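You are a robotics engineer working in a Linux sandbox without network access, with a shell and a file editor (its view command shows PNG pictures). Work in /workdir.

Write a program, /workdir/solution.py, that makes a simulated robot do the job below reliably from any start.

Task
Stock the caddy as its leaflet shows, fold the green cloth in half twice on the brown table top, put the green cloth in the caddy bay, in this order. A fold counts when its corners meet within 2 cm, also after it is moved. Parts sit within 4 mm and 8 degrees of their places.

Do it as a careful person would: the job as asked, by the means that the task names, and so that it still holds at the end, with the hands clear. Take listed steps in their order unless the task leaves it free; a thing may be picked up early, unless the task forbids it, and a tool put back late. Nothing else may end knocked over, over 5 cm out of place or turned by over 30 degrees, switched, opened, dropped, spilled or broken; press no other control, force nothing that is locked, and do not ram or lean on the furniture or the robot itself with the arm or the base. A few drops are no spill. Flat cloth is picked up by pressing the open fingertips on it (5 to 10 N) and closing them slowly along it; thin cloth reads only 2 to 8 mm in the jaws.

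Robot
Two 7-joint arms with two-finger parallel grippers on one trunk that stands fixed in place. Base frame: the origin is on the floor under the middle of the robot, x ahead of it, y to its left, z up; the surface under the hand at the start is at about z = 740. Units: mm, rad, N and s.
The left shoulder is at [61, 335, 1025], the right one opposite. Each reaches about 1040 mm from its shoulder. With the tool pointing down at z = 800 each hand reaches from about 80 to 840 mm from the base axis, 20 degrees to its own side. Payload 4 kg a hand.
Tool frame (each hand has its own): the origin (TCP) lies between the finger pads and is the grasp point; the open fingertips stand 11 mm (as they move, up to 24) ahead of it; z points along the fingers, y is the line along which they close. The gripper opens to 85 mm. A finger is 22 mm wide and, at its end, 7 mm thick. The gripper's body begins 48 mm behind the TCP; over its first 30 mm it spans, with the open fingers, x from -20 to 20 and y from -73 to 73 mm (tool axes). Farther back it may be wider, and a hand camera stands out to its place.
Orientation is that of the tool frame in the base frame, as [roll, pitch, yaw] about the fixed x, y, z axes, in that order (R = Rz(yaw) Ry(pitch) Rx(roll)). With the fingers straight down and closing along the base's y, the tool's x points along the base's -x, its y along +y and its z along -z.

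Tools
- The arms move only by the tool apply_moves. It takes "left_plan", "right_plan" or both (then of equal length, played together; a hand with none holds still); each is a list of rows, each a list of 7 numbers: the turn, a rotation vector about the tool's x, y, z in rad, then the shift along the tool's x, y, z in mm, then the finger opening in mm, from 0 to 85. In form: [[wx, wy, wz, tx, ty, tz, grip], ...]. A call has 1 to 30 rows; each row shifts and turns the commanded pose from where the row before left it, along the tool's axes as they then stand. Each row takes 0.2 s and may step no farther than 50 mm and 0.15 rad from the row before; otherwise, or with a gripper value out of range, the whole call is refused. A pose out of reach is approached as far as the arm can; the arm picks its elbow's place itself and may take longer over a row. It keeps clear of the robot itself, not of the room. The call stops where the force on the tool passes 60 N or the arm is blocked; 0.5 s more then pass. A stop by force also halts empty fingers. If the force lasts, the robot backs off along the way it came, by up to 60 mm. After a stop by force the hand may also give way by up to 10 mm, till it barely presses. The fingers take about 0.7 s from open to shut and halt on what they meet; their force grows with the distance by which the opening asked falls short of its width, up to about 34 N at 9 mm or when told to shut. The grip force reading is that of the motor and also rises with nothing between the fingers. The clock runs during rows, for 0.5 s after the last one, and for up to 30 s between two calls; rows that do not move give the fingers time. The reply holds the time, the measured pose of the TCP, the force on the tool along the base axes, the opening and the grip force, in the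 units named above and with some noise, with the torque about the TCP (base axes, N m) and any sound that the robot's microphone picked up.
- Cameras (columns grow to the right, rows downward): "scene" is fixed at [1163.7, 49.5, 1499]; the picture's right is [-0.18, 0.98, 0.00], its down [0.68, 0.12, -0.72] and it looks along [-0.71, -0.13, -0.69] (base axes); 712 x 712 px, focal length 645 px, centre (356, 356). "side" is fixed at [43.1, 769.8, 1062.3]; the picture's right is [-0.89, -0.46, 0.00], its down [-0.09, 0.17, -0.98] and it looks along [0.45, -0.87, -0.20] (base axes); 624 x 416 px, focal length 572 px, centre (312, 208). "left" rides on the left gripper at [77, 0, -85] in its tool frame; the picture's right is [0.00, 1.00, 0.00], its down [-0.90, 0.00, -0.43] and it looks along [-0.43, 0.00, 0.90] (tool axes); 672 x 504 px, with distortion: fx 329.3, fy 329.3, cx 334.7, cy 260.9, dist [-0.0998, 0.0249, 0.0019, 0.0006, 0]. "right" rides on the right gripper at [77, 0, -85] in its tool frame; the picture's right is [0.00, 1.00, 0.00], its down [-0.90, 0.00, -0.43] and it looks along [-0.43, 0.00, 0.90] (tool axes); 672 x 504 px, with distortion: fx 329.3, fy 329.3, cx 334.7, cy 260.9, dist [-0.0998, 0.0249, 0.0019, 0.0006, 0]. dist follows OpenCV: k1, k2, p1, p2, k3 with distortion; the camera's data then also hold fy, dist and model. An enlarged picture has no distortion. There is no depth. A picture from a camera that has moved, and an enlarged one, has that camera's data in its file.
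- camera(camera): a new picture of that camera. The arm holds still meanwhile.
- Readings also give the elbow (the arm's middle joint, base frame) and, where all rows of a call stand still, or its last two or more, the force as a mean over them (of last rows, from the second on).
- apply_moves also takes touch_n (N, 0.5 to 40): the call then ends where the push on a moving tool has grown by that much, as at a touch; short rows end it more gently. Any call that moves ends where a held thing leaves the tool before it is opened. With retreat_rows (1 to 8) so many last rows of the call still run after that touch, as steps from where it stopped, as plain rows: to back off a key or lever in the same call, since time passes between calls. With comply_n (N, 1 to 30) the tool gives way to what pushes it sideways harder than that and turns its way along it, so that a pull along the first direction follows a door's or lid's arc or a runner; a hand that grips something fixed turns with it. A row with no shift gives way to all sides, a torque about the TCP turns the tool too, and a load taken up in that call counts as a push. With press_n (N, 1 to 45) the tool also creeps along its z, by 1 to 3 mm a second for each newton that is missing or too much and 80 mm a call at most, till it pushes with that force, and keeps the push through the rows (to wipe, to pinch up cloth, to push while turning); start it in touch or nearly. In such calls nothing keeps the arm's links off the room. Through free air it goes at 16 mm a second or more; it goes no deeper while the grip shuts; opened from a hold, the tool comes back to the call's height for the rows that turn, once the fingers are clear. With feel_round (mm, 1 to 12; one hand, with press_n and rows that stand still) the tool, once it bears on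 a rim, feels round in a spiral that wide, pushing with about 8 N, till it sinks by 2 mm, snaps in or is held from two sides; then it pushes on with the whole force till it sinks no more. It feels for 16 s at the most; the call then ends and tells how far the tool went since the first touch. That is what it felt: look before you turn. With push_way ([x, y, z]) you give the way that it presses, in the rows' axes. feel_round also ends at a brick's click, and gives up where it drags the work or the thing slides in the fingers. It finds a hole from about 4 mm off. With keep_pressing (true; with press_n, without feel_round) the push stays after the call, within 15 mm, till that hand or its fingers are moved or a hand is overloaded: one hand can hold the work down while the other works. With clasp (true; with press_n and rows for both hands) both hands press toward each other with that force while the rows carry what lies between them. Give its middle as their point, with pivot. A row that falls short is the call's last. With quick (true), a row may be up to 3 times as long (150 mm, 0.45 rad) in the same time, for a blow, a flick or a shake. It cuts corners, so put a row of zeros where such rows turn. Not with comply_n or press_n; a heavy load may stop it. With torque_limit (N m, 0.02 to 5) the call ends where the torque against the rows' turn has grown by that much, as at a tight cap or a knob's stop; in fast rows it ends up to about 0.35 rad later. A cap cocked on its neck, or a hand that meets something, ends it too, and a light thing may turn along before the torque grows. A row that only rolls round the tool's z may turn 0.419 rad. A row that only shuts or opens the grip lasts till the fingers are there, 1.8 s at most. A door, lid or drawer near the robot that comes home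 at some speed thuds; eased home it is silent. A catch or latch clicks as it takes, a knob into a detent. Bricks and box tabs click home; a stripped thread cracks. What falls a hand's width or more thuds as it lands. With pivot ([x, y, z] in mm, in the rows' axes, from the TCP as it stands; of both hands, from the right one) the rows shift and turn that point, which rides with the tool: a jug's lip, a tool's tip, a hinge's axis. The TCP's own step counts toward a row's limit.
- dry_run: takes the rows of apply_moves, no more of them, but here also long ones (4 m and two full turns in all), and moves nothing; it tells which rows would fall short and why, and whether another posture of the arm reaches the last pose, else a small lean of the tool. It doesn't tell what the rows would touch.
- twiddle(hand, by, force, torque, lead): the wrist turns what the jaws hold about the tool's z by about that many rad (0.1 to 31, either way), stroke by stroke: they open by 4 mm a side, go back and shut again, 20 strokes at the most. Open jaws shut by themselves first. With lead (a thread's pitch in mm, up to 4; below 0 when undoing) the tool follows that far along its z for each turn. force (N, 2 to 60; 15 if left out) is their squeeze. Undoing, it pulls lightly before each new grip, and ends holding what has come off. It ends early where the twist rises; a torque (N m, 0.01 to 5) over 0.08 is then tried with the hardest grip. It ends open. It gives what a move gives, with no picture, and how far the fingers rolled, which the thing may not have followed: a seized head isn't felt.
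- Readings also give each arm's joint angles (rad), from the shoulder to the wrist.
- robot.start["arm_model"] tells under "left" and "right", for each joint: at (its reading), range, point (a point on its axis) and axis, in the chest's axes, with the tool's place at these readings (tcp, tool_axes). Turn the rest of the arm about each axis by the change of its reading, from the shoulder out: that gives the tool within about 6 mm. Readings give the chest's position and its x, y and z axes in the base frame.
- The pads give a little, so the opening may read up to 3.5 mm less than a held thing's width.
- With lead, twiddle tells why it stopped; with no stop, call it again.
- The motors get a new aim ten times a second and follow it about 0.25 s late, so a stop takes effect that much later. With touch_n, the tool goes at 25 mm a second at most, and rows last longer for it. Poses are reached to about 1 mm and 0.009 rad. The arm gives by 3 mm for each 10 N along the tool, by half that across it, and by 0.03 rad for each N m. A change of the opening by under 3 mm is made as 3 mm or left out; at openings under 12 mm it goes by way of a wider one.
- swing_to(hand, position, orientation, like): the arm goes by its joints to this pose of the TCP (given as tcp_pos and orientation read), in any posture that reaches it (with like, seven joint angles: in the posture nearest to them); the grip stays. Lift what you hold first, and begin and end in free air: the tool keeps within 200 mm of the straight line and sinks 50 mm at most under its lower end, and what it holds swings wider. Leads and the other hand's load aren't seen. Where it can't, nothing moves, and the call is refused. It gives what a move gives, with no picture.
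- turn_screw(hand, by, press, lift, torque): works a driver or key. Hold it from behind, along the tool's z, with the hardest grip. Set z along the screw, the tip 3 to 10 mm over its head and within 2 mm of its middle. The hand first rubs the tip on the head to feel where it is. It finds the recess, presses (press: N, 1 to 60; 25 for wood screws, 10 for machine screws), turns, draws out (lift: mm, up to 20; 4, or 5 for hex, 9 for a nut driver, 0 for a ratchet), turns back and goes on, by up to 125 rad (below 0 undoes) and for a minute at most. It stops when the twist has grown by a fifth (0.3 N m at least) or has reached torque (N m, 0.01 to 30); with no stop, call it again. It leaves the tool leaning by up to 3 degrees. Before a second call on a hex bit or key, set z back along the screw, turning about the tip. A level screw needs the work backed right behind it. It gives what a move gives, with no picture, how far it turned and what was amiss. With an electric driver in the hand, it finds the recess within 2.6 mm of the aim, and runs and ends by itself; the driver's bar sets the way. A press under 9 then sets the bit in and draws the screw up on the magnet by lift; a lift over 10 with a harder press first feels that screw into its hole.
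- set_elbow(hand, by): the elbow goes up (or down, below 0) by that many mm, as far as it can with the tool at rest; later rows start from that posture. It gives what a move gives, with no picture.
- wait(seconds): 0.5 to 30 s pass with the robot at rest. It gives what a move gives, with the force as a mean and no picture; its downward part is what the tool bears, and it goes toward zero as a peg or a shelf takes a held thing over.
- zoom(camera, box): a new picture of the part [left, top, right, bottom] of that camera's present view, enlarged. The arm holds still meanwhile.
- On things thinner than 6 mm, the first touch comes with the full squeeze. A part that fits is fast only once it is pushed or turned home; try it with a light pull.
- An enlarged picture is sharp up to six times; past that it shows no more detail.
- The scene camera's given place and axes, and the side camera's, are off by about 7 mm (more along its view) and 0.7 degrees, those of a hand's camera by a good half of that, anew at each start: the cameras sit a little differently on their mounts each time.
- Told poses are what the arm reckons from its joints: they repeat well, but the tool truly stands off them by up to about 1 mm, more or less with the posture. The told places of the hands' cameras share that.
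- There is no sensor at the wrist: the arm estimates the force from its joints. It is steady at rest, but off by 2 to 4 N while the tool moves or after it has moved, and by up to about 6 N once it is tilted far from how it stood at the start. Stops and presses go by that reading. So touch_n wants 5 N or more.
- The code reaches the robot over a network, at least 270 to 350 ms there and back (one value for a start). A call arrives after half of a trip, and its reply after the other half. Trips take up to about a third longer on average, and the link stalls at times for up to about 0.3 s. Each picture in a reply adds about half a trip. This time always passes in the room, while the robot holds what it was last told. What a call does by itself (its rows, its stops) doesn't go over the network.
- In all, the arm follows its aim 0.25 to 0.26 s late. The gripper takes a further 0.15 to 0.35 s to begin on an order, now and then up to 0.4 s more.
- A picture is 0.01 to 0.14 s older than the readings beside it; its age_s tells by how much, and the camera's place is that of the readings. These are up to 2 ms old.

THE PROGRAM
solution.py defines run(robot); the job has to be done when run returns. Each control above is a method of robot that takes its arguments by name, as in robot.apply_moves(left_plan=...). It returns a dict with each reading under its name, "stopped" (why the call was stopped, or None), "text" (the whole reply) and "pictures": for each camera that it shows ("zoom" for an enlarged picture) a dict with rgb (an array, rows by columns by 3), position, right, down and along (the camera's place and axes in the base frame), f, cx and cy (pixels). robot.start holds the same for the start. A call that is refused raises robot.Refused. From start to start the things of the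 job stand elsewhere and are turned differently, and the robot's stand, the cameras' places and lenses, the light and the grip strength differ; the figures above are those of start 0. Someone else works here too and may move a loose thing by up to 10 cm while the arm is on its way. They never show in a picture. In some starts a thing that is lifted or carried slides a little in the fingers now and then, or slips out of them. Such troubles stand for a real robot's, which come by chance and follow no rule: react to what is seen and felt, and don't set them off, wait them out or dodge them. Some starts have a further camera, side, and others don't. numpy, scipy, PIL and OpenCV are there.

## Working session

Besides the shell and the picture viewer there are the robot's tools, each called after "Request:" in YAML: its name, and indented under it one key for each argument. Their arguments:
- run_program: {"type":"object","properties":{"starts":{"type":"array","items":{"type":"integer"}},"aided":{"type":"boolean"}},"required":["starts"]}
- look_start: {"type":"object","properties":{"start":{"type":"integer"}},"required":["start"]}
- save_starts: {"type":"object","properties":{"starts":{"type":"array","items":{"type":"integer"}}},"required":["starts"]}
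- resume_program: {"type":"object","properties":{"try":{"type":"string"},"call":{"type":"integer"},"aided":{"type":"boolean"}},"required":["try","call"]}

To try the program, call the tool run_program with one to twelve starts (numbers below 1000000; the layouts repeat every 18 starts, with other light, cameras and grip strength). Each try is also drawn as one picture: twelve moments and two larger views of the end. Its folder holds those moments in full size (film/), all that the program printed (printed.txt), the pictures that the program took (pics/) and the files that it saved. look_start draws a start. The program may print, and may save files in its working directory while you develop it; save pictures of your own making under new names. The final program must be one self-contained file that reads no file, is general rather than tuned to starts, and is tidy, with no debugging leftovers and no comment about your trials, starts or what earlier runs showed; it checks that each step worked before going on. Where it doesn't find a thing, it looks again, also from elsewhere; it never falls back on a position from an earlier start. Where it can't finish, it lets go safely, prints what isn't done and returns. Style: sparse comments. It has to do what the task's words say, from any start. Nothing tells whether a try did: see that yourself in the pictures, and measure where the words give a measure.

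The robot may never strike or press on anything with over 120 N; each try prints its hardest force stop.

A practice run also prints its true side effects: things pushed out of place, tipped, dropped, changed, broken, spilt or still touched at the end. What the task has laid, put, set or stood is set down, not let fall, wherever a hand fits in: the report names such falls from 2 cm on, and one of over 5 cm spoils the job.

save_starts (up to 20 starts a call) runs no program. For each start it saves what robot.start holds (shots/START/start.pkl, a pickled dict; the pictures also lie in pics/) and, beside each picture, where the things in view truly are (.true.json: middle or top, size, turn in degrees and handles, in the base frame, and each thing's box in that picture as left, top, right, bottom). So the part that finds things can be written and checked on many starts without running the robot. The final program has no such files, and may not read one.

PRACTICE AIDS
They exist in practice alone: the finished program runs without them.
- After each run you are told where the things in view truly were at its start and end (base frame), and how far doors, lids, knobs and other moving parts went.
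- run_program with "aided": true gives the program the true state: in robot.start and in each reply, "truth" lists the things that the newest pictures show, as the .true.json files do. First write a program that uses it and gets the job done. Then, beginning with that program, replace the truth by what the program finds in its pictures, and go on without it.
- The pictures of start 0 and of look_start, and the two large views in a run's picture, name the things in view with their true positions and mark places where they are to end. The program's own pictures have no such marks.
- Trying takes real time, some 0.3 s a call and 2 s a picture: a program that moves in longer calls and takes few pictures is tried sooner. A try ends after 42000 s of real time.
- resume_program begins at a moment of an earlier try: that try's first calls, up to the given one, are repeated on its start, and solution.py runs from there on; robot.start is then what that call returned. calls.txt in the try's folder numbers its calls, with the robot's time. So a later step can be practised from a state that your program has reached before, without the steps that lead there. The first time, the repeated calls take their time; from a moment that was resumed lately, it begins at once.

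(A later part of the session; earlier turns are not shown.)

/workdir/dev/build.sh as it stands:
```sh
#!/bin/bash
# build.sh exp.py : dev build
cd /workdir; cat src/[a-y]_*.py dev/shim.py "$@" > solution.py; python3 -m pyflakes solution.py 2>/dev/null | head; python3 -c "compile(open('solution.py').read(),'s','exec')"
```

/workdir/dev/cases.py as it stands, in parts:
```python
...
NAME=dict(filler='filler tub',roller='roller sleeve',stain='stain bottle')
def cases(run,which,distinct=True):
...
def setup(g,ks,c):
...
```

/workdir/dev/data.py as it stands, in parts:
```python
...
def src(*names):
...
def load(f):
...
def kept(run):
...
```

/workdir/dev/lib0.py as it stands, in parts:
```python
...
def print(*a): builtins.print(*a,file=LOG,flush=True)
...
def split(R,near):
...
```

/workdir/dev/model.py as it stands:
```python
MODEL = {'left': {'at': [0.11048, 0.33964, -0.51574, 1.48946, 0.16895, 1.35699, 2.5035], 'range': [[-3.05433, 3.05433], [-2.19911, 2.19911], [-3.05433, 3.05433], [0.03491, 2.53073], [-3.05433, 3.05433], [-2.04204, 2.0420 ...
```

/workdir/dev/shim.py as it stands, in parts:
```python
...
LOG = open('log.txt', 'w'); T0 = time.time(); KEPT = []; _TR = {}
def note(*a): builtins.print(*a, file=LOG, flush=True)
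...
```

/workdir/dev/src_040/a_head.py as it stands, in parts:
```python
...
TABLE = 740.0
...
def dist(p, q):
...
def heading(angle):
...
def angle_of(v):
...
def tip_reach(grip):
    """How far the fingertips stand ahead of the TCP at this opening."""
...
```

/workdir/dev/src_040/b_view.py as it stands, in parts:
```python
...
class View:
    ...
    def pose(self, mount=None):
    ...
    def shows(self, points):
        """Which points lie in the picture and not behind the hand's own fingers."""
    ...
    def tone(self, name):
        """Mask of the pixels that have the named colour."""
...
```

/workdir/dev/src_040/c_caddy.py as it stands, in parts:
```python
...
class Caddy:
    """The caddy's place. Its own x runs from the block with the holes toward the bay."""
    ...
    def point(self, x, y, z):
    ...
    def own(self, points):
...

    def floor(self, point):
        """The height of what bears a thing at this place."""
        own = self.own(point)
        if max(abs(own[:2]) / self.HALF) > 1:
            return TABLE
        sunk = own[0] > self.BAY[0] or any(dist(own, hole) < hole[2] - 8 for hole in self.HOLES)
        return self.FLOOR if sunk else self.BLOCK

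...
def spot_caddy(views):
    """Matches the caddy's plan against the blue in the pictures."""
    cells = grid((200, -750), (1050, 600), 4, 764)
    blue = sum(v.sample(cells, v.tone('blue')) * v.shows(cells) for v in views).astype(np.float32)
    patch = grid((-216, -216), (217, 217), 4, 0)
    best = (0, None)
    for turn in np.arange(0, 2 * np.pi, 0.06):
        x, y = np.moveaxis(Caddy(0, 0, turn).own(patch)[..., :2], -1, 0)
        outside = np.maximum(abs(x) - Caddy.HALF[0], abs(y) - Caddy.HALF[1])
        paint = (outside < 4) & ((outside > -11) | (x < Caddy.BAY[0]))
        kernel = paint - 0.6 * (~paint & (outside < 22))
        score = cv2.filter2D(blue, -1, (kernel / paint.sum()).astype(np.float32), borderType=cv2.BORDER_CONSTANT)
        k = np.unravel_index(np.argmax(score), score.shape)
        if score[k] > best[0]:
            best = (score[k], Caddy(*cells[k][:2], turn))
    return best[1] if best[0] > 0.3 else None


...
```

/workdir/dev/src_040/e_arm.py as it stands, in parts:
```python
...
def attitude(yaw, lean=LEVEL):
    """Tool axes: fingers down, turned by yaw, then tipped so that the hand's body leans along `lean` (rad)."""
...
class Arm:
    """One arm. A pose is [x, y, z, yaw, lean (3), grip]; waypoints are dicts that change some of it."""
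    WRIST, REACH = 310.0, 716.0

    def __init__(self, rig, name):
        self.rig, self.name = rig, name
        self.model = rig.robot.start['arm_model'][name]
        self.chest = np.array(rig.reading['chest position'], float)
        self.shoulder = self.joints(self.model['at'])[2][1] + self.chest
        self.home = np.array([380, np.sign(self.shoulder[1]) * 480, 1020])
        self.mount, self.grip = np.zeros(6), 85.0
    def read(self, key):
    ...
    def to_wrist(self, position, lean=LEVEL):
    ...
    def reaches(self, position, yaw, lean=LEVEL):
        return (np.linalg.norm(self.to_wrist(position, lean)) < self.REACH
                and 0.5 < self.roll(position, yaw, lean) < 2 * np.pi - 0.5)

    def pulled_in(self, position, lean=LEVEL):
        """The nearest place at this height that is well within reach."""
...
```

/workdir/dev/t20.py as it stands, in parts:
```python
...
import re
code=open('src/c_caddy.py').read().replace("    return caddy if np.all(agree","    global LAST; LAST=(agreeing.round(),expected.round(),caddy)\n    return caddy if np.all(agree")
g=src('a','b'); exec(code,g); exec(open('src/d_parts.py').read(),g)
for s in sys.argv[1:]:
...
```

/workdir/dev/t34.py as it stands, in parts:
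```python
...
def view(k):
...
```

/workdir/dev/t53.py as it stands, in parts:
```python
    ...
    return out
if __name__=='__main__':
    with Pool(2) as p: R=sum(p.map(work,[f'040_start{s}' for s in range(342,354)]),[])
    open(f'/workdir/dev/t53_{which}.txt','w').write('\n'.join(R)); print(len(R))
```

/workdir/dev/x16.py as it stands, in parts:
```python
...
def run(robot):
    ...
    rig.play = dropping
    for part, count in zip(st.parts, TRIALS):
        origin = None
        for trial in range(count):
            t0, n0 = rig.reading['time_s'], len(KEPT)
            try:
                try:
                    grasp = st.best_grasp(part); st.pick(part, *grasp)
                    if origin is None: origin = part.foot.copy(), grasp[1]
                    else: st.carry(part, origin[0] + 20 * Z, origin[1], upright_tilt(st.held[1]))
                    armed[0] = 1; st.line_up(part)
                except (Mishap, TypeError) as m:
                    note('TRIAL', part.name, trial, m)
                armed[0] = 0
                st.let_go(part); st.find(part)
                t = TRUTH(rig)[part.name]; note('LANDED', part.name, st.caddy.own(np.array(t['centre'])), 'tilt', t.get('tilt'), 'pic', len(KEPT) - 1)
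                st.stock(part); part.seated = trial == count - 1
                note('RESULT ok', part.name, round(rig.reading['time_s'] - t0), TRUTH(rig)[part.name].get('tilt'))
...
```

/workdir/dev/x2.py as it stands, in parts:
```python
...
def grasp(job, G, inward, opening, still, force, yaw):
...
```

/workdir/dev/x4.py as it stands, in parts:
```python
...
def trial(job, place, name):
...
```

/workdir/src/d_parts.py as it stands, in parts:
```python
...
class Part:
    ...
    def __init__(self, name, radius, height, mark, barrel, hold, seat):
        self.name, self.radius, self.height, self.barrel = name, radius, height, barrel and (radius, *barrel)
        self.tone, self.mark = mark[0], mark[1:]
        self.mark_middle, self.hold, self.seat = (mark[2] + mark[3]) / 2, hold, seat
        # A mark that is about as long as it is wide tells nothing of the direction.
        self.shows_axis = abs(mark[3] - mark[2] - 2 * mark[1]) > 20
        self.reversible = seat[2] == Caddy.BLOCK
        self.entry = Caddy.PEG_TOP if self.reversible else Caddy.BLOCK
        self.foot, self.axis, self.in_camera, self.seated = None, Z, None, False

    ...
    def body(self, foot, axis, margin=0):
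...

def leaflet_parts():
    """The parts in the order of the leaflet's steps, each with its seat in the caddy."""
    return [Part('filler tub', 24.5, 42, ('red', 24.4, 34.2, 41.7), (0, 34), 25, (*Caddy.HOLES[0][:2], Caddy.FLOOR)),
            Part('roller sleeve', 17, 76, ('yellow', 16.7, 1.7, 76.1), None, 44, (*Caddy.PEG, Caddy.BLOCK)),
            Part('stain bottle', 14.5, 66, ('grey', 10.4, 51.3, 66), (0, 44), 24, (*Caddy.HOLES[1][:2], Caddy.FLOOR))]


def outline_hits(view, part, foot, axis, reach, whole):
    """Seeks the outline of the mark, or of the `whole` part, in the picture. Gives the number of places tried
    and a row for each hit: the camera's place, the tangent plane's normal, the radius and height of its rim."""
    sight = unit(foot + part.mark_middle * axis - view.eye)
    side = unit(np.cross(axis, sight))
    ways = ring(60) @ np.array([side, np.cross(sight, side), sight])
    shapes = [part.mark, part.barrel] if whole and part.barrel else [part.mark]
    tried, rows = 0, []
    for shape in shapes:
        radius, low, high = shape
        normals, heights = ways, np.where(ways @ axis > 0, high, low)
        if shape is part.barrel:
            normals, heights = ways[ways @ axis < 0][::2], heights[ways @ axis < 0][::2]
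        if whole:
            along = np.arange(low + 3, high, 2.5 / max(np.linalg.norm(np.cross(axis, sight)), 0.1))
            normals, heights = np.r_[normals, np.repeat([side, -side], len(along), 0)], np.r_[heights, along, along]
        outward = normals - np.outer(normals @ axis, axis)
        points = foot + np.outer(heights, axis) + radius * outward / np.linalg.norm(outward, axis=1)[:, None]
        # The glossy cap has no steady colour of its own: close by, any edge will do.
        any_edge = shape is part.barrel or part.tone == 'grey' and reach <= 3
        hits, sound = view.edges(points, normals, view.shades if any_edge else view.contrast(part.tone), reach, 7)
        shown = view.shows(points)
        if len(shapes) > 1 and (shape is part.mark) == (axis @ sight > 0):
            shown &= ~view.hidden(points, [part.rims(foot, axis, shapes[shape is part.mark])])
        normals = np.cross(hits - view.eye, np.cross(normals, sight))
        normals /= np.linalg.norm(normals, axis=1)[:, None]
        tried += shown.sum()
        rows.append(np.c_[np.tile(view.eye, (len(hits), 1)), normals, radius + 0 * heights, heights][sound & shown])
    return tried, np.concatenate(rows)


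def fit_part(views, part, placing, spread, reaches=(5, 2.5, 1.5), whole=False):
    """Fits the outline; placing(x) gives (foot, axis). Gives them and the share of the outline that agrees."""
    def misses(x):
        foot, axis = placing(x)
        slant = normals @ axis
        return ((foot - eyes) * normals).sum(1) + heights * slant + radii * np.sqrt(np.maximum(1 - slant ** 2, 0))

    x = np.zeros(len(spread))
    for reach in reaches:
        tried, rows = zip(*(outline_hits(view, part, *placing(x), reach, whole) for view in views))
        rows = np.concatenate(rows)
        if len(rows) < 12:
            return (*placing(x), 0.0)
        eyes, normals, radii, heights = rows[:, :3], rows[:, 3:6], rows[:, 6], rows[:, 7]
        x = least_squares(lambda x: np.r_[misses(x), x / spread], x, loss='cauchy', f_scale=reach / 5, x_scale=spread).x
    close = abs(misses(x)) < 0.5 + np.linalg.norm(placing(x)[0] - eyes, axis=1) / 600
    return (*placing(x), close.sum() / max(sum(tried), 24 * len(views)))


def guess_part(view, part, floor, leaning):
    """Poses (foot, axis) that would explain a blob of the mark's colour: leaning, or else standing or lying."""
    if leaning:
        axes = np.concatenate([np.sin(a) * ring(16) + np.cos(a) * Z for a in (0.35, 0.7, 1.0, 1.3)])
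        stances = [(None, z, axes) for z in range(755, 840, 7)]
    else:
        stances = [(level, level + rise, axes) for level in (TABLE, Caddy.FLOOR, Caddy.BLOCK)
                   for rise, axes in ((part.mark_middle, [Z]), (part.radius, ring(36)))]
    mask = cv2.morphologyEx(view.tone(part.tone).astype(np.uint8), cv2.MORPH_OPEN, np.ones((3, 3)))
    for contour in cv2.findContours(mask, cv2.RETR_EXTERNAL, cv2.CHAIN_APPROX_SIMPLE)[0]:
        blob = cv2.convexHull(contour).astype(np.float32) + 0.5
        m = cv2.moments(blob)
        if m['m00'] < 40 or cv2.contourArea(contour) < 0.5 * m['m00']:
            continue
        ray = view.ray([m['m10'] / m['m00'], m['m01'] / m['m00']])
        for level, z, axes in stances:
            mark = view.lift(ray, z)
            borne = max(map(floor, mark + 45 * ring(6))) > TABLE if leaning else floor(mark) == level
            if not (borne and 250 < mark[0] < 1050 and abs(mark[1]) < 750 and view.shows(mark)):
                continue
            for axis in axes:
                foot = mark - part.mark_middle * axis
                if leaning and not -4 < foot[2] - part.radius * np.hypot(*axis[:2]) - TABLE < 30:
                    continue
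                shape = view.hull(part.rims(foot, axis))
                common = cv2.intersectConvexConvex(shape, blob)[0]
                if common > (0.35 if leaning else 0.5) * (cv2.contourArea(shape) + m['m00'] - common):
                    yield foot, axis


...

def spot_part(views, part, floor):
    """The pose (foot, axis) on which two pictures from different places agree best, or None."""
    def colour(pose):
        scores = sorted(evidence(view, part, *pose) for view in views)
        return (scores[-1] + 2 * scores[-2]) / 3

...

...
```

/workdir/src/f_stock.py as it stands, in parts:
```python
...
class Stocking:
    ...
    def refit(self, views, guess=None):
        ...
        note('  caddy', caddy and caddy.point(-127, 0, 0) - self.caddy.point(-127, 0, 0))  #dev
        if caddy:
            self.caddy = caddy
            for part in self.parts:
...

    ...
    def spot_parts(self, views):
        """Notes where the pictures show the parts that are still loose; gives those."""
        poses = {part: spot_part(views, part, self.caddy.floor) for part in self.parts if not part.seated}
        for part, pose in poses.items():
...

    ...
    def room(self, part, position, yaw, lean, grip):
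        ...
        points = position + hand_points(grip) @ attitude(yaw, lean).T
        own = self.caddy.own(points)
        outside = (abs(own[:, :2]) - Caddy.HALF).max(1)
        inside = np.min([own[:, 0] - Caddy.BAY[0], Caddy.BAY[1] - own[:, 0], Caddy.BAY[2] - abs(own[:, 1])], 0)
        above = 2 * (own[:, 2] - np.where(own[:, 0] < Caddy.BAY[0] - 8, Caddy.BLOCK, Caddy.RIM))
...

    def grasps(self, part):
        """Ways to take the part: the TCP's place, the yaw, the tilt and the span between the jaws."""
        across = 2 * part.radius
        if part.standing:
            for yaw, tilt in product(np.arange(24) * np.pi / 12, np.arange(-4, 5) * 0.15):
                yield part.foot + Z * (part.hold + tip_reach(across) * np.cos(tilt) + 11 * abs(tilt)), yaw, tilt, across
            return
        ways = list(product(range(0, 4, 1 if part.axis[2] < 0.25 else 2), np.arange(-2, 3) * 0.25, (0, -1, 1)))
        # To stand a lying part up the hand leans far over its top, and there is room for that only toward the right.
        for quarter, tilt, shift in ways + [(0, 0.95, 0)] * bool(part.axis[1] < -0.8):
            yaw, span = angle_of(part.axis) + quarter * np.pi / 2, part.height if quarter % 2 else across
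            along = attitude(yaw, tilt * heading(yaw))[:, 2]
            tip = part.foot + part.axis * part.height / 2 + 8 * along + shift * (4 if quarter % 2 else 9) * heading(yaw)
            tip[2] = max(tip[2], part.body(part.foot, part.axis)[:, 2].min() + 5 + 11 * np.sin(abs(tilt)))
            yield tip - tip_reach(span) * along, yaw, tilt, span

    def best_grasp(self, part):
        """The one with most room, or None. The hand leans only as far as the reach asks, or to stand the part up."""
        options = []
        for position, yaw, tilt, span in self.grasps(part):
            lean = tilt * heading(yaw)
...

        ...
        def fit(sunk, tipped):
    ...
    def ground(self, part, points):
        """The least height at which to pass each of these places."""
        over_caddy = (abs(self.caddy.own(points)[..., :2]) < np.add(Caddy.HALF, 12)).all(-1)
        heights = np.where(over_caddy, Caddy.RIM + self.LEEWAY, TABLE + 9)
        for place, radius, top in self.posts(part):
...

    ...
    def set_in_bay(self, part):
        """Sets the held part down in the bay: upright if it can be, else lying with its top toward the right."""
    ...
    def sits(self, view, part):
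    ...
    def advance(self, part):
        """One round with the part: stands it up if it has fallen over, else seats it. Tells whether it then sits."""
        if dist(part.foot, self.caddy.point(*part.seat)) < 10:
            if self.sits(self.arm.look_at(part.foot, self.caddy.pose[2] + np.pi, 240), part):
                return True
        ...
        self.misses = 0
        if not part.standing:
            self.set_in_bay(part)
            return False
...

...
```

View /workdir/dev/a.png

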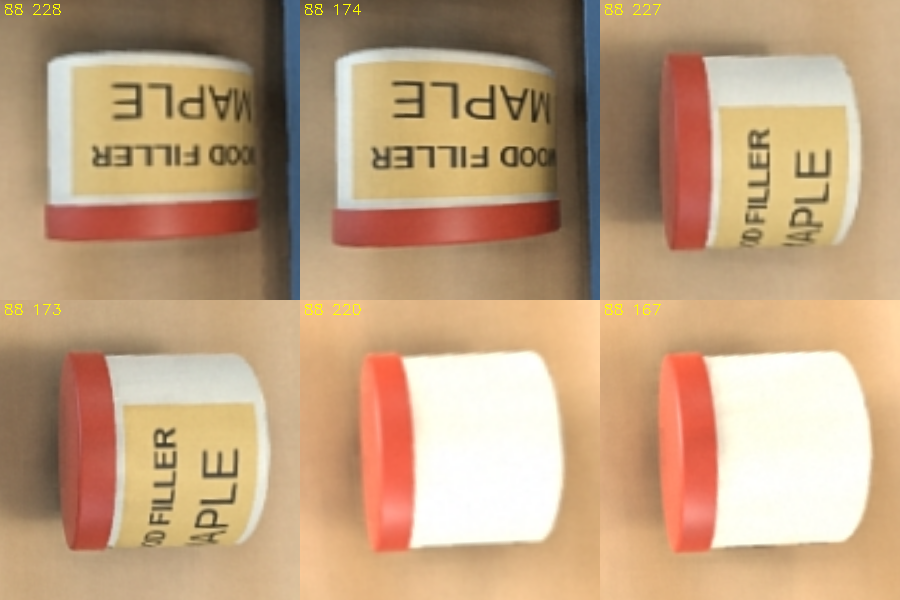

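```bash
cd /workdir; python3 - <<'E'
p='src/d_parts.py'; s=open(p).read()
s=s.replace("height, barrel and (radius, *barrel)","height, barrel").replace("(0, 34), 25,","(23.6, 0.7, 34), 25,").replace("(0, 44), 24,","(14.4, 0.5, 44), 24,")
open(p,'w').write(s)
E
cat > dev/t55.py <<'E'
from cases import *
from multiprocessing import Pool
import time
which=sys.argv[1]
def work(run):
    g=src('a','b','c','d'); g['note']=lambda *a:None; out=[]
    part={p.name:p for p in g['leaflet_parts']()}[NAME[which]]
    rotation,Z,evidence,flanks,guess_part,fit_part,ring,at=[g[k] for k in 'rotation Z evidence flanks guess_part fit_part ring at'.split()]
    for n,ks,t,c in cases(run,which):
        if n==2: continue
        views,caddy=setup(g,ks,c)
        if sum(bool(v.shows(np.array(t['centre']))) for v in views)<2: continue
        old=g['spot_part'](views,part,caddy.floor)
        def colour(pose):
            s=sorted(evidence(v,part,*pose) for v in views); return (s[-1]+2*s[-2])/3
        def fl(pose): return np.mean([flanks(v,part,*pose) for v in views])
        def merit(pose): return colour(pose)+fl(pose)
        def moved(pose,turn,shift=0):
            axis=rotation(turn)@pose[1]; return pose[0]+part.mark_middle*(pose[1]-axis)+shift,axis
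        def guesses(l): return [p for v in views for p in guess_part(v,part,caddy.floor,l)]
        flat=max(guesses(False),key=lambda p:colour(p)+0.06*p[1][2],default=None)
        if flat and not flat[1][2]: flat=max((moved(flat,a*Z) for a in np.radians(range(0,360,5))),key=merit)
        def rec(kind,f): return dict(kind=kind,pose=f[:2],agree=f[2],colour=colour(f[:2]),flanks=fl(f[:2]))
        def free(p): return fit_part(views,part,lambda x:moved(p,x[3:],x[:3]),np.repeat([15,.5],3),(6,6,4,2.5,1.5),True)
        R=[]; t0=time.time()
        if flat:
            R.append(rec('raw',(*flat,0)))
            R.append(rec('bound',fit_part(views,part,lambda x:moved(flat,x[2]*Z,at(x,0)),np.array([15,15,.2]),(5,2.5,1.5),True)))
            R.append(rec('free',free(flat)))
        likely=sorted([p for p in guesses(True) if colour(p)>0.15],key=merit)[::-1]
        starts=[]
        for p in likely:
            if len(starts)<8 and all(p[1]@q[1]<0.94 or np.linalg.norm(p[0]-q[0])>30 for q in starts): starts.append(p)
        R+=[rec(f'lean{i}',free(p)) for i,p in enumerate(starts)]
        out.append(dict(run=run,n=n,t=t,old=old,R=R,time=time.time()-t0,own=caddy.own(np.array(t['centre'])),h=part.height))
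    return out
if __name__=='__main__':
    with Pool(2) as p: R=sum(p.map(work,[f'040_start{s}' for s in range(342,354)],1),[])
    pickle.dump(R,open(f'/workdir/dev/t55_{which}.pkl','wb')); print(which,len(R),np.mean([r['time'] for r in R]))
E
cat > dev/t56.py <<'E'
from data import *
R=pickle.load(open(f'/workdir/dev/t55_{sys.argv[1]}.pkl','rb')); W=[float(a) for a in sys.argv[2:5]]
def err(r,p):
    if p is None: return 99,99
    tilt=np.degrees(np.arccos(np.clip(p[1][2],-1,1))); tt=r['t'].get('tilt',0)
    if sys.argv[1]=='roller': tilt,tt=min(tilt,180-tilt),min(tt,180-tt)
    return np.linalg.norm(p[0]+p[1]*r['h']/2-r['t']['centre']),abs(tilt-tt)
def score(c): return c['agree']+W[0]*c['colour']+W[1]*c['flanks']+W[2]*(c['kind']=='bound')
def good(e): return e[0]<5 and e[1]<12
n=[0,0,0]
for r in sorted(R,key=lambda r:r['t'].get('tilt',0)):
    C=[c for c in r['R'] if c['kind']!='raw']; b=max(C,key=score,default=None); e=err(r,b and b['pose'])
    o=min(C,key=lambda c:err(r,c['pose'])[0]+err(r,c['pose'])[1]/3,default=None); eo=err(r,o and o['pose'])
    n[0]+=good(err(r,r['old'])); n[1]+=good(e); n[2]+=good(eo)
    def f(c,e): return c and f"{c['kind']} {e[0]:.0f}/{e[1]:.0f} a{c['agree']:.2f} c{c['colour']:.2f} f{c['flanks']:.2f}"
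    if not good(e) and len(sys.argv)>5: print(r['run'][-3:],r['n'],r['t'].get('tilt'),r['own'].astype(int),'old %.0f/%.0f'%err(r,r['old']),'|',f(b,e),'|',f(o,eo) if good(eo) else '-')
print(len(R),'old, new, oracle',n)
E
cd dev; export OMP_NUM_THREADS=1; time python3 t55.py filler; python3 t56.py filler 0.5 0 0.04 v
```

```text
filler 86 3.043428154878838
343 8 0 [-128   60  767] old 1/0 | lean4 9/27 a0.97 c0.95 f0.67 | bound 1/0 a0.87 c0.97 f0.92
86 old, new, oracle [np.int64(37), np.int64(85), np.int64(86)]
real	2m54.768s
user	5m33.220s
sys	0m1.889s
```

```bash
cd /workdir/dev; export OMP_NUM_THREADS=1; python3 t55.py roller; python3 t56.py roller 0.5 0 0.04 v; python3 t55.py stain; python3 t56.py stain 0.5 0 0.04 v
```

```text
roller 15 3.1940571626027423
352 71 90 [-23  -7 763] old 2/0 | lean2 3/15 a0.72 c0.98 f0.63 | bound 1/0 a0.56 c0.97 f0.65
15 old, new, oracle [np.int64(12), np.int64(14), np.int64(15)]
stain 69 4.223751161409461
353 112 0 [-127  -62  779] old 2/0 | free 6/9 a0.83 c0.63 f0.49 | bound 0/0 a0.59 c0.62 f0.49
344 140 19 [-125  -53  785] old 14/19 | lean0 5/6 a0.72 c0.57 f0.97 | lean1 5/6 a0.70 c0.58 f1.00
353 144 70 [-56 -40 770] old 99/99 | bound 212/20 a0.05 c0.23 f0.00 | -
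345 172 90 [ 33  -3 761] old 2/0 | lean0 5/2 a0.85 c0.68 f0.99 | bound 1/0 a0.70 c0.65 f0.97
349 126 90 [-51 -68 761] old 14/67 | lean6 16/37 a0.55 c0.32 f0.71 | -
349 181 90 [-53 -78 760] old 6/0 | bound 7/0 a0.65 c0.24 f0.93 | -
350 93 90 [-36  -8 760] old 4/7 | free 6/2 a0.68 c0.43 f0.73 | bound 2/0 a0.64 c0.41 f0.54
350 100 90 [ 27  28 761] old 2/0 | free 5/1 a0.86 c0.59 f0.99 | bound 2/0 a0.69 c0.56 f0.97
350 124 90 [ 30  47 761] old 10/0 | lean2 7/1 a0.69 c0.62 f0.71 | -
351 88 90 [ 39   3 761] old 1/0 | free 6/0 a0.81 c0.64 f1.00 | bound 1/0 a0.74 c0.62 f0.96
69 old, new, oracle [np.int64(52), np.int64(59), np.int64(65)]
```

```bash
cd /workdir; python3 - <<'E'
p='src/d_parts.py'; s=open(p).read()
a=s.index('def spot_part(')
s=s[:a]+'''def spot_part(views, part, caddy):
    """The pose (foot, axis) on which the pictures from different places agree best, or None."""
    def colour(pose):
        scores = sorted(evidence(view, part, *pose) for view in views)
        return (scores[-1] + 2 * scores[-2]) / 3

    def merit(pose):
        return colour(pose) + np.mean([flanks(view, part, *pose) for view in views])

    def moved(pose, turn, shift=0):
        axis = rotation(turn) @ pose[1]
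        return pose[0] + part.mark_middle * (pose[1] - axis) + shift, axis

    def guesses(leaning):
        return [pose for view in views for pose in guess_part(view, part, caddy.floor, leaning)]

    def propped(pose):
        return caddy.raised(part.body(*pose, 2)).any()

    def fitted(start, free):
        freedom = np.ones(6) if free else np.array([1, 1, 0, 0, 0, 1])
        *pose, agree = fit_part(views, part, lambda x: moved(start, (freedom * x)[3:], (freedom * x)[:3]),
                                np.repeat([15, 0.5], 3), (6, 6, 4, 2.5, 1.5), whole=True)
        return agree + colour(pose) / 2, pose

    def alike(a, b, angle, gap):
        return a[1] @ b[1] > np.cos(angle) and np.linalg.norm(a[0] - b[0] + part.mark_middle * (a[1] - b[1])) < gap

    best = max(guesses(False), key=lambda pose: colour(pose) + 0.06 * pose[1][2], default=None)
    if best and not best[1][2]:
        best = max((moved(best, a * Z) for a in np.radians(range(0, 360, 5))), key=merit)
    if best: note('    flat', part.name[:6], best[1], round(colour(best), 2), round(merit(best), 2))  #dev
    if best and colour(best) < 0.45 and merit(best) < 1.0:
        best = None
    if not best or propped(best) or (colour(best) < 0.62 if best[1][2] else merit(best) < 1.2):
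        starts = [best] if best else []
        for pose in sorted((pose for pose in guesses(True) if colour(pose) > 0.15), key=merit, reverse=True):
            if len(starts) < 9 and propped(pose) and not any(alike(pose, start, 0.35, 15) for start in starts):
                starts.append(pose)
        score, best = fitted(best, False) if best else (0, None)
        fits = [fit for fit in (fitted(start, True) for start in starts) if propped(fit[1])]
        rival, leaning = max(fits, key=lambda fit: fit[0], default=(0, None))
        note('    lean', part.name[:6], round(score, 2), round(rival, 2), leaning and leaning[1])  #dev
        if rival > max(score + 0.04, 0.8) and not (best and alike(best, leaning, 0.2, 8)):
            best = leaning
    return moved(best, np.pi * Z) if best and part.reversible and best[1][1] > 0 and best[1][2] < 0.1 else best
'''
open(p,'w').write(s)
p='src/c_caddy.py'; s=open(p).read()
s=s.replace('''    def floor(self, point):''','''    def raised(self, points):
        """Which points lie over the walls or the block."""
        own = self.own(points)
        outside = (abs(own[..., :2]) - self.HALF).max(-1)
        return (outside < 4) & ((outside > -11) | (own[..., 0] < self.BAY[0]))

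    def floor(self, point):''')
s=s.replace('''        x, y = np.moveaxis(Caddy(0, 0, turn).own(patch)[..., :2], -1, 0)
        outside = np.maximum(abs(x) - Caddy.HALF[0], abs(y) - Caddy.HALF[1])
        paint = (outside < 4) & ((outside > -11) | (x < Caddy.BAY[0]))
        kernel = paint - 0.6 * (~paint & (outside < 22))
''','''        trial = Caddy(0, 0, turn)
        paint = trial.raised(patch)
        kernel = paint - 0.6 * (~paint & (trial.outside(patch) < 22))
''')
s=s.replace('''        own = self.own(points)
        outside = (abs(own[..., :2]) - self.HALF).max(-1)
        return (outside < 4) & ((outside > -11) | (own[..., 0] < self.BAY[0]))
''','''        outside = self.outside(points)
        return (outside < 4) & ((outside > -11) | (self.own(points)[..., 0] < self.BAY[0]))
''')
s=s.replace('''    def raised(self, points):''','''    def outside(self, points):
        return (abs(self.own(points)[..., :2]) - self.HALF).max(-1)

    def raised(self, points):''')
s=s.replace('''        own = self.own(point)
        if max(abs(own[:2]) / self.HALF) > 1:
            return TABLE
''','''        if self.outside(point) > 0:
            return TABLE
        own = self.own(point)
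''')
open(p,'w').write(s)
p='src/f_stock.py'; s=open(p).read()
s=s.replace("spot_part(views, part, self.caddy.floor)","spot_part(views, part, self.caddy)")
s=s.replace("        own = self.caddy.own(points)\n        outside = (abs(own[:, :2]) - Caddy.HALF).max(1)\n","        own, outside = self.caddy.own(points), self.caddy.outside(points)\n")
s=s.replace('''        over_caddy = (abs(self.caddy.own(points)[..., :2]) < np.add(Caddy.HALF, 12)).all(-1)
        heights = np.where(over_caddy, Caddy.RIM + self.LEEWAY, TABLE + 9)''','''        heights = np.where(self.caddy.outside(points) < 12, Caddy.RIM + self.LEEWAY, TABLE + 9)''')
open(p,'w').write(s)
E
cat > dev/t57.py <<'E'
from cases import *
from multiprocessing import Pool
import time
which=sys.argv[1]; RUNS=sorted(glob.glob(f'/workdir/runs/{sys.argv[2]}_*'))
def work(run):
    run=os.path.basename(run)
    g=src('a','b','c','d'); LOG=[]; g['note']=lambda *a:LOG.append(' '.join(str(x) for x in a[2:])); out=[]
    part={p.name:p for p in g['leaflet_parts']()}[NAME[which]]; K=kept(run)
    for n,ks,t,c in cases(run,which):
        if n==2: ks=[dict(k,mount=K[3]['mount']) for k in ks]
        views,caddy=setup(g,ks,c); LOG.clear(); t0=time.time()
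        p=g['spot_part'](views,part,caddy)
        out.append(dict(run=run,n=n,t=t,c=c,pose=p,log=list(LOG),time=time.time()-t0,own=caddy.own(np.array(t['centre'])),h=part.height,vis=sum(bool(v.shows(np.array(t['centre']))) for v in views)))
    return out
if __name__=='__main__':
    with Pool(2) as p: R=sum(p.map(work,RUNS,1),[])
    pickle.dump(R,open(f'/workdir/dev/t57_{which}.pkl','wb')); ok=0
    for r in R:
        p=r['pose']; tt=r['t'].get('tilt',0)
        if p is None: e=(99,99)
        else:
            tilt=np.degrees(np.arccos(np.clip(p[1][2],-1,1)))
            if which=='roller': tilt,tt=min(tilt,180-tilt),min(tt,180-tt)
            e=np.linalg.norm(p[0]+p[1]*r['h']/2-r['t']['centre']),abs(tilt-tt)
        if e[0]<(9 if r['n']==2 else 6) and e[1]<12 or p is None and r['vis']<2: ok+=1
        else: print(r['run'][-3:],r['n'],tt,r['own'].astype(int),'vis',r['vis'],'%.0f/%.0f'%e,' | '.join(r['log']).replace('  ',' '))
    print(which,ok,len(R),'max time',round(max(r['time'] for r in R),1))
E
cd dev; export OMP_NUM_THREADS=1; python3 t57.py filler 040; python3 t57.py roller 040
```

```text
343 8 0 [-128   60  767] vis 3 9/27 [0. 0. 1.] 0.97 1.91 | 1.36 1.45 [0.23 0.4 0.89]
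344 83 88 [-33  21 769] vis 3 99/99 0 0 None
345 61 88 [-39  28 770] vis 3 99/99 0 0 None
345 96 88 [ 29  -4 770] vis 3 99/99 0 0 None
345 102 88 [ 27  -6 770] vis 3 99/99 0 0 None
346 25 0 [-87  93 791] vis 3 8/0 [0. 0. 1.] 0.94 1.87 | 1.29 1.48 [0.  0.01 1. ]
filler 95 101 max time 4.7
343 92 0 [-127   -5  800] vis 1 7/77 [0. 0. 1.] 0.3 0.57 | 0 0.82 [0.71 0.66 0.23]
roller 31 32 max time 3.3
```

```bash
cd /workdir/dev; export OMP_NUM_THREADS=1; python3 t57.py stain 040
```

```text
342 95 90 [-130  -46  777] vis 2 99/99 [-1.  0.09 0. ] 0.22 0.63 | 0 0.62 [-0.77 0.39 0.51]
345 159 90 [-143  -94  777] vis 3 9/8 [ 0. -1. 0.] 0.58 0.63 | 0.55 0.91 [0.95 0.29 0.15]
349 126 90 [-51 -68 761] vis 3 26/90 [0. 0. 1.] 0.18 1.08 | 0.63 0.71 [-0.67 -0.42 0.61]
349 181 90 [-53 -78 760] vis 3 11/0 [-1. 0. 0.] 0.29 1.25 | 0.68 0.73 [0.14 0.09 0.99]
350 124 90 [ 30  47 761] vis 3 7/0 [0.42 0.91 0. ] 0.69 1.38 | 1.04 0.98 [ 0.46 0.88 -0.12]
353 144 70 [-56 -40 770] vis 3 99/99 [-0.82 -0.57 0. ] 0.25 0.25 | 0 0.18 [ 0.65 -0.74 0.18]
stain 79 85 max time 4.7
```

```bash
cd /workdir/dev; python3 t52.py 040 342:B:93,94,95 353:B:142,143,144 349:B:124,125,126 349:B:179,180,181 353:B:174,175,176 345:B:157,158,159
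```

```text
(no output)
```

View /workdir/dev/a.png

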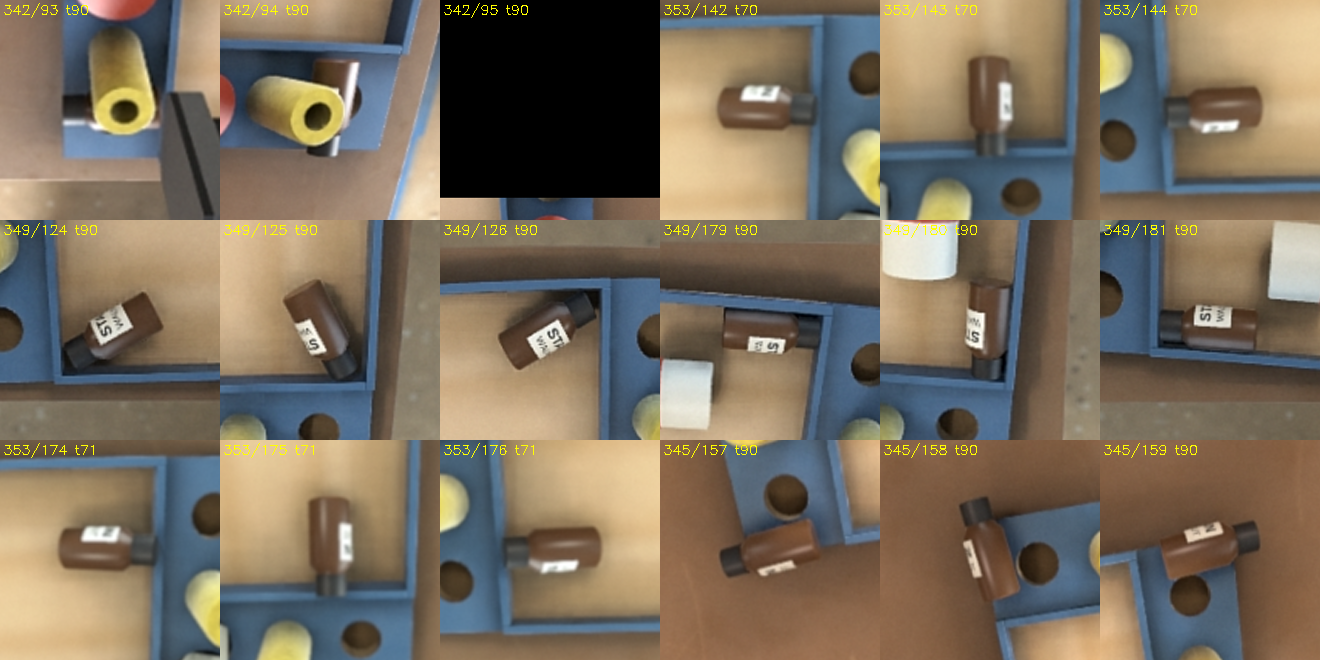

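```bash
cd /workdir; python3 - <<'E'
p='src/d_parts.py'; s=open(p).read()
def rep(a,b):
    global s
    assert a in s, a
    s=s.replace(a,b)
rep('''def outline_hits(view, part, foot, axis, reach, whole):
    """Seeks the outline of the mark, or of the `whole` part, in the picture. Gives the number of places tried
    and a row for each hit: the camera's place, the tangent plane's normal, the radius and height of its rim."""''',
'''def outline_hits(view, part, foot, axis, reach, caddy):
    """Seeks the mark's outline in the picture; given the caddy, all of the part's outline that is not sunk in it.

    Gives how many places were tried, and a row for each hit: eye, tangent plane's normal, rim's radius and height."""''')
rep("if whole and part.barrel","if caddy and part.barrel")
rep("        if whole:\n","        if caddy:\n")
rep('''        shown = view.shows(points)
        if len''','''        shown = view.shows(points)
        if caddy:
            shown &= ~caddy.raised(points) | (points[:, 2] > Caddy.BLOCK)
        if len''')
rep("reaches=(5, 2.5, 1.5), whole=False):","reaches, caddy=None):")
rep("reach, whole) for view in views","reach, caddy) for view in views")
rep("(6, 6, 4, 2.5, 1.5), whole=True)\n        return agree + colour(pose) / 2, pose","(6, 6, 4, 2.5, 1.5), caddy)\n        return agree + colour(pose) / 2 - 0.2 * (free and not propped(pose)), pose")
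rep("if len(starts) < 9 and propped(pose) and not any","if len(starts) < 9 and not any")
rep('''        fits = [fit for fit in (fitted(start, True) for start in starts) if propped(fit[1])]
        rival, leaning = max(fits, key=lambda fit: fit[0], default=(0, None))
''','''        rival, leaning = max((fitted(start, True) for start in starts), key=lambda fit: fit[0], default=(0, None))
''')
rep("max(score + 0.04, 0.8)","max(score + 0.04, 0.7)")
rep('''    mask = cv2.morphologyEx(view.tone(part.tone).astype(np.uint8), cv2.MORPH_OPEN, np.ones((3, 3)))
    for contour in cv2.findContours(mask, cv2.RETR_EXTERNAL, cv2.CHAIN_APPROX_SIMPLE)[0]:
''','''    masks = [cv2.morphologyEx(view.tone(part.tone).astype(np.uint8), cv2.MORPH_OPEN, np.ones((k, k))) for k in (3, 7)]
    for contour in (c for mask in masks for c in cv2.findContours(mask, cv2.RETR_EXTERNAL, cv2.CHAIN_APPROX_SIMPLE)[0]):
''')
open(p,'w').write(s)
E
cd dev; export OMP_NUM_THREADS=1; python3 t57.py stain 040
```

```text
342 95 90 [-130  -46  777] vis 2 99/99 [0. 0. 1.] 0.24 0.27 | 0 0.59 [-0.89 0.3  0.33]
345 159 90 [-143  -94  777] vis 3 14/11 [ 0.09 -1.  0. ] 0.56 0.63 | 0.56 0.88 [0.92 0.34 0.19]
346 132 0 [-127  -62  779] vis 1 14/17 [0. 0. 1.] 0.21 0.25 | 0 1.08 [0.16 0.25 0.96]
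347 110 89 [-143  -70  776] vis 1 74/21 [-0.09 -1.  0. ] 0.33 0.53 | 0 0.75 [-0.85 -0.4 -0.34]
349 126 90 [-51 -68 761] vis 3 14/0 [-1.  -0.09 0. ] 0.52 1.31 | 0.65 0.69 [-0.8 -0.36 0.48]
350 124 90 [ 30  47 761] vis 3 7/0 [0.42 0.91 0. ] 0.69 1.38 | 1.04 0.98 [ 0.46 0.88 -0.12]
353 112 0 [-127  -62  779] vis 2 7/16 [0. 0. 1.] 0.65 1.14 | 1.02 1.22 [0.06 0.27 0.96]
stain 78 85 max time 10.2
```

```bash
cd /workdir/dev; export OMP_NUM_THREADS=1; python3 t57.py filler 040; python3 t57.py roller 040
```

```text
342 73 22 [-129   55  774] vis 3 9/22 [0. 0. 1.] 0.94 1.81 | 1.44 1.48 [-0.12 -0.37 0.92]
342 124 22 [-129   55  774] vis 3 8/22 [0. 0. 1.] 0.96 1.92 | 1.44 1.47 [-0.15 -0.34 0.93]
342 139 22 [-128   56  774] vis 3 8/22 [0. 0. 1.] 0.96 1.96 | 1.44 1.46 [-0.17 -0.33 0.93]
342 181 21 [-130   54  774] vis 3 8/21 [0. 0. 1.] 0.96 1.96 | 1.43 1.45 [-0.08 -0.12 0.99]
344 83 88 [-33  21 769] vis 3 99/99 0 0.69 [-1.  0.06 0.04]
346 25 0 [-87  93 791] vis 3 8/0 [0. 0. 1.] 0.94 1.89 | 1.29 1.48 [0.  0.01 1. ]
348 41 21 [-123   58  774] vis 3 10/21 [0. 0. 1.] 0.97 1.97 | 1.45 1.48 [ 0.38 -0.07 0.92]
348 50 12 [-125   57  771] vis 3 6/12 [0. 0. 1.] 0.99 1.98 | 1.38 1.48 [0.13 0.11 0.99]
filler 93 101 max time 11.6
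342 85 0 [-128   -6  800] vis 1 2/85 [0. 0. 1.] 0.29 0.57 | 0 0.87 [0.68 0.73 0.09]
343 92 0 [-127   -5  800] vis 1 4/77 [0. 0. 1.] 0.3 0.57 | 0 0.86 [-0.73 -0.65 -0.23]
roller 30 32 max time 5.9
```

```bash
cd /workdir; python3 - <<'E'
def rep(a,b):
    global s
    assert a in s, a
    s=s.replace(a,b)
p='src/d_parts.py'; s=open(p).read()
rep("return agree + colour(pose) / 2 - 0.2 * (free and not propped(pose)), pose",
    "seen_twice = sum(view.shows(pose[0] + part.mark_middle * pose[1]) for view in views) > 1\n        return seen_twice * (agree + colour(pose) / 2), pose")
rep('''        if rival > max(score + 0.04, 0.7) and not (best and alike(best, leaning, 0.2, 8)):
            best = leaning
''','''        if rival > max(score + 0.04, 0.8):
            if not best or (propped(leaning) or rival > score + 0.25) and not alike(best, leaning, 0.2, 7):
                best = leaning
''')
rep("guess_part(view, part, caddy.floor, leaning)","guess_part(view, part, caddy, leaning)")
rep("def guess_part(view, part, floor, leaning):","def guess_part(view, part, caddy, leaning):")
rep("borne = max(map(floor, mark + 45 * ring(6))) > TABLE if leaning else floor(mark) == level",
    "borne = caddy.outside(mark) < 45 if leaning else caddy.floor(mark, part.radius) == level")
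open(p,'w').write(s)
p='src/c_caddy.py'; s=open(p).read()
rep('''    def floor(self, point):
        """The height of what bears a thing at this place."""''','''    def floor(self, point, radius):
        """The height of what bears a round thing at this place."""''')
rep("dist(own, hole) < hole[2] - 8","dist(own, hole) < hole[2] - radius + 5")
open(p,'w').write(s)
p='src/e_arm.py'; s=open(p).read()
rep("WRIST, REACH = 310.0, 716.0","WRIST, NEAREST, REACH = 310.0, 270.0, 716.0")
rep("return (np.linalg.norm(self.to_wrist(position, lean)) < self.REACH","return (self.NEAREST < np.linalg.norm(self.to_wrist(position, lean)) < self.REACH")
open(p,'w').write(s)
E
grep -n "floor" src/*.py | cut -c1-140
cd dev; export OMP_NUM_THREADS=1; python3 t57.py filler 040; python3 t57.py roller 040
```

```text
src/c_caddy.py:34:    def floor(self, point, radius):
src/d_parts.py:107:            borne = caddy.outside(mark) < 45 if leaning else caddy.floor(mark, part.radius) == level
342 181 21 [-130   54  774] vis 3 4/12 [0. 0. 1.] 0.91 1.91 | 1.17 1.45 [-0.09 -0.13 0.99]
filler 100 101 max time 14.0
roller 32 32 max time 5.9
```

```bash
cd /workdir/dev; export OMP_NUM_THREADS=1; python3 t57.py stain 040
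```

```text
342 95 90 [-130  -46  777] vis 2 99/99 [0. 0. 1.] 0.24 0.27 | 0 0.59 [-0.89 0.3  0.33]
345 159 90 [-143  -94  777] vis 3 14/11 [ 0.09 -1.  0. ] 0.56 0.63 | 0.56 0.88 [0.92 0.34 0.19]
349 126 90 [-51 -68 761] vis 3 14/0 [-1.  -0.09 0. ] 0.52 1.31 | 0.65 0.69 [-0.8 -0.36 0.48]
350 124 90 [ 30  47 761] vis 3 7/0 [0.42 0.91 0. ] 0.69 1.38 | 1.04 1.08 [ 0.46 0.88 -0.1 ]
353 112 0 [-127  -62  779] vis 2 7/16 [0. 0. 1.] 0.65 1.14 | 1.02 1.22 [0.06 0.27 0.96]
stain 80 85 max time 15.8
```

```bash
cd /workdir; python3 - <<'E'
def rep(a,b):
    global s
    assert a in s, a
    s=s.replace(a,b)
p='src/f_stock.py'; s=open(p).read()
a=s.index("        across = 2 * part.radius\n"); b=s.index("    def best_grasp(")
s=s[:a]+'''        across = 2 * part.radius
        if part.standing:
            tip = part.foot + part.hold * part.axis
            for yaw, tilt in product(np.arange(24) * np.pi / 12, np.arange(-4, 5) * 0.15):
                yield tip + Z * (tip_reach(across) * np.cos(tilt) + 11 * abs(tilt)), yaw, tilt, across
            return
        quarters, shifts = (range(4), (0, -1, 1)) if part.axis[2] < 0.25 else ((0, 2), (0, 1, 1.6))
        ways = list(product(quarters, np.arange(-2, 3) * 0.25, shifts))
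        # To stand a lying part up the hand leans far over its top, and there is room for that only toward the right.
        for quarter, tilt, shift in ways + [(0, 0.95, 0)] * bool(part.axis[1] < -0.8):
            yaw, span = angle_of(part.axis) + quarter * np.pi / 2, part.height if quarter % 2 else across
            along = attitude(yaw, tilt * heading(yaw))[:, 2]
            aside = 4 * heading(yaw) if quarter % 2 else 9 * part.axis
            tip = part.foot + part.axis * part.height / 2 + 8 * along + shift * aside
            tip[2] = max(tip[2], part.body(part.foot, part.axis)[:, 2].min() + 5 + 11 * np.sin(abs(tilt)))
            yield tip - tip_reach(span) * along, yaw, tilt, span

'''+s[b:]
rep('''        """One round with the part: stands it up if it has fallen over, else seats it. Tells whether it then sits."""
        if dist(part.foot, self.caddy.point(*part.seat)) < 10:
''','''        """One round with the part: seats it, or first stands it in the bay if it fell. Tells whether it then sits."""
        if part.axis[2] > 0.9 and dist(part.foot + part.mark_middle * part.axis, self.caddy.point(*part.seat)) < 10:
''')
rep('''        if not part.standing:
            self.set_in_bay(part)''','''        if part.axis[2] < 0.999 or self.caddy.raised(part.foot):
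            self.set_in_bay(part)''')
open(p,'w').write(s)
E
cat > dev/t58.py <<'E'
from cases import *
from model import MODEL
import types
g=src('a','b','c','d','e','f'); LOG=[]; g['note']=lambda *a:LOG.append(a)
robot=types.SimpleNamespace(start={'arm_model':MODEL,'chest position':[0,0,1025]})
rig=g['Rig'](robot); Z=g['Z']; KK={}
for which in sys.argv[1:]:
  R=pickle.load(open(f'/workdir/dev/t57_{which}.pkl','rb')); n=0; out=[]
  for r in R:
    if r['pose'] is None or r['n']==2: continue
    st=g['Stocking'](rig); c=r['c']; st.caddy=g['Caddy'](*c['centre'][:2],np.radians(c['yaw']+90))
    if r['run'] not in KK: KK[r['run']]=pickle.load(open(f"/workdir/runs/{r['run']}/kept.pkl",'rb'))
    T=KK[r['run']][r['n']]['truth']
    for p in st.parts:
        if p.name==NAME[which]: part=p; p.foot,p.axis=r['pose']
        elif T[p.name]['centre'][2]>700: p.foot=np.array(T[p.name]['centre'])-Z*p.height/2
    if part.axis[2]>0.999 and not st.caddy.raised(part.foot): continue
    b=st.best_grasp(part); n+=1
    room=b and st.room(part,b[0],b[1],b[2]*g['heading'](b[1]),min(b[3]+18,85))
    if b is None or room<5: out.append(f"{r['run'][-3:]} {r['n']} {r['t'].get('tilt')} {r['own'].astype(int)} {(part.axis@st.caddy.axes).round(1)} {b and round(room)}")
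  print(which,n); print('\n'.join(out))
E
cd dev; python3 t58.py filler roller stain
```

```text
filler 69
347 103 29 [-132   60  775] [-0.5 -0.   0.9] None
353 112 57 [-131   60  776] [-0.8 -0.   0.5] None
roller 9

stain 51
345 159 90 [-143  -94  777] [-1.  -0.2  0.2] None
346 156 79 [-121  -78  777] [ 0.3 -0.9  0.2] 4
349 132 90 [-51 -79 760] [-1. -0.  0.] 3
349 151 90 [-52 -79 760] [-1.  0.  0.] None
349 181 90 [-53 -78 760] [-1.  0.  0.] None
351 73 90 [-121  -88  776] [-0.3 -0.9 -0.1] 3
```

```bash
cd /workdir; python3 - <<'E'
p='dev/x16.py'; s=open(p).read()
s=s.replace("origin = part.foot.copy(), grasp[1]","origin = st.arm.pulled_in(part.foot + 60 * Z) - 60 * Z - 15 * X * (part.foot[0] > 650), grasp[1]")
s=s.replace("origin[0] + 20 * Z","origin[0] + 40 * Z")
open(p,'w').write(s)
E
dev/build.sh dev/x16.py
```

```text
(no output)
```

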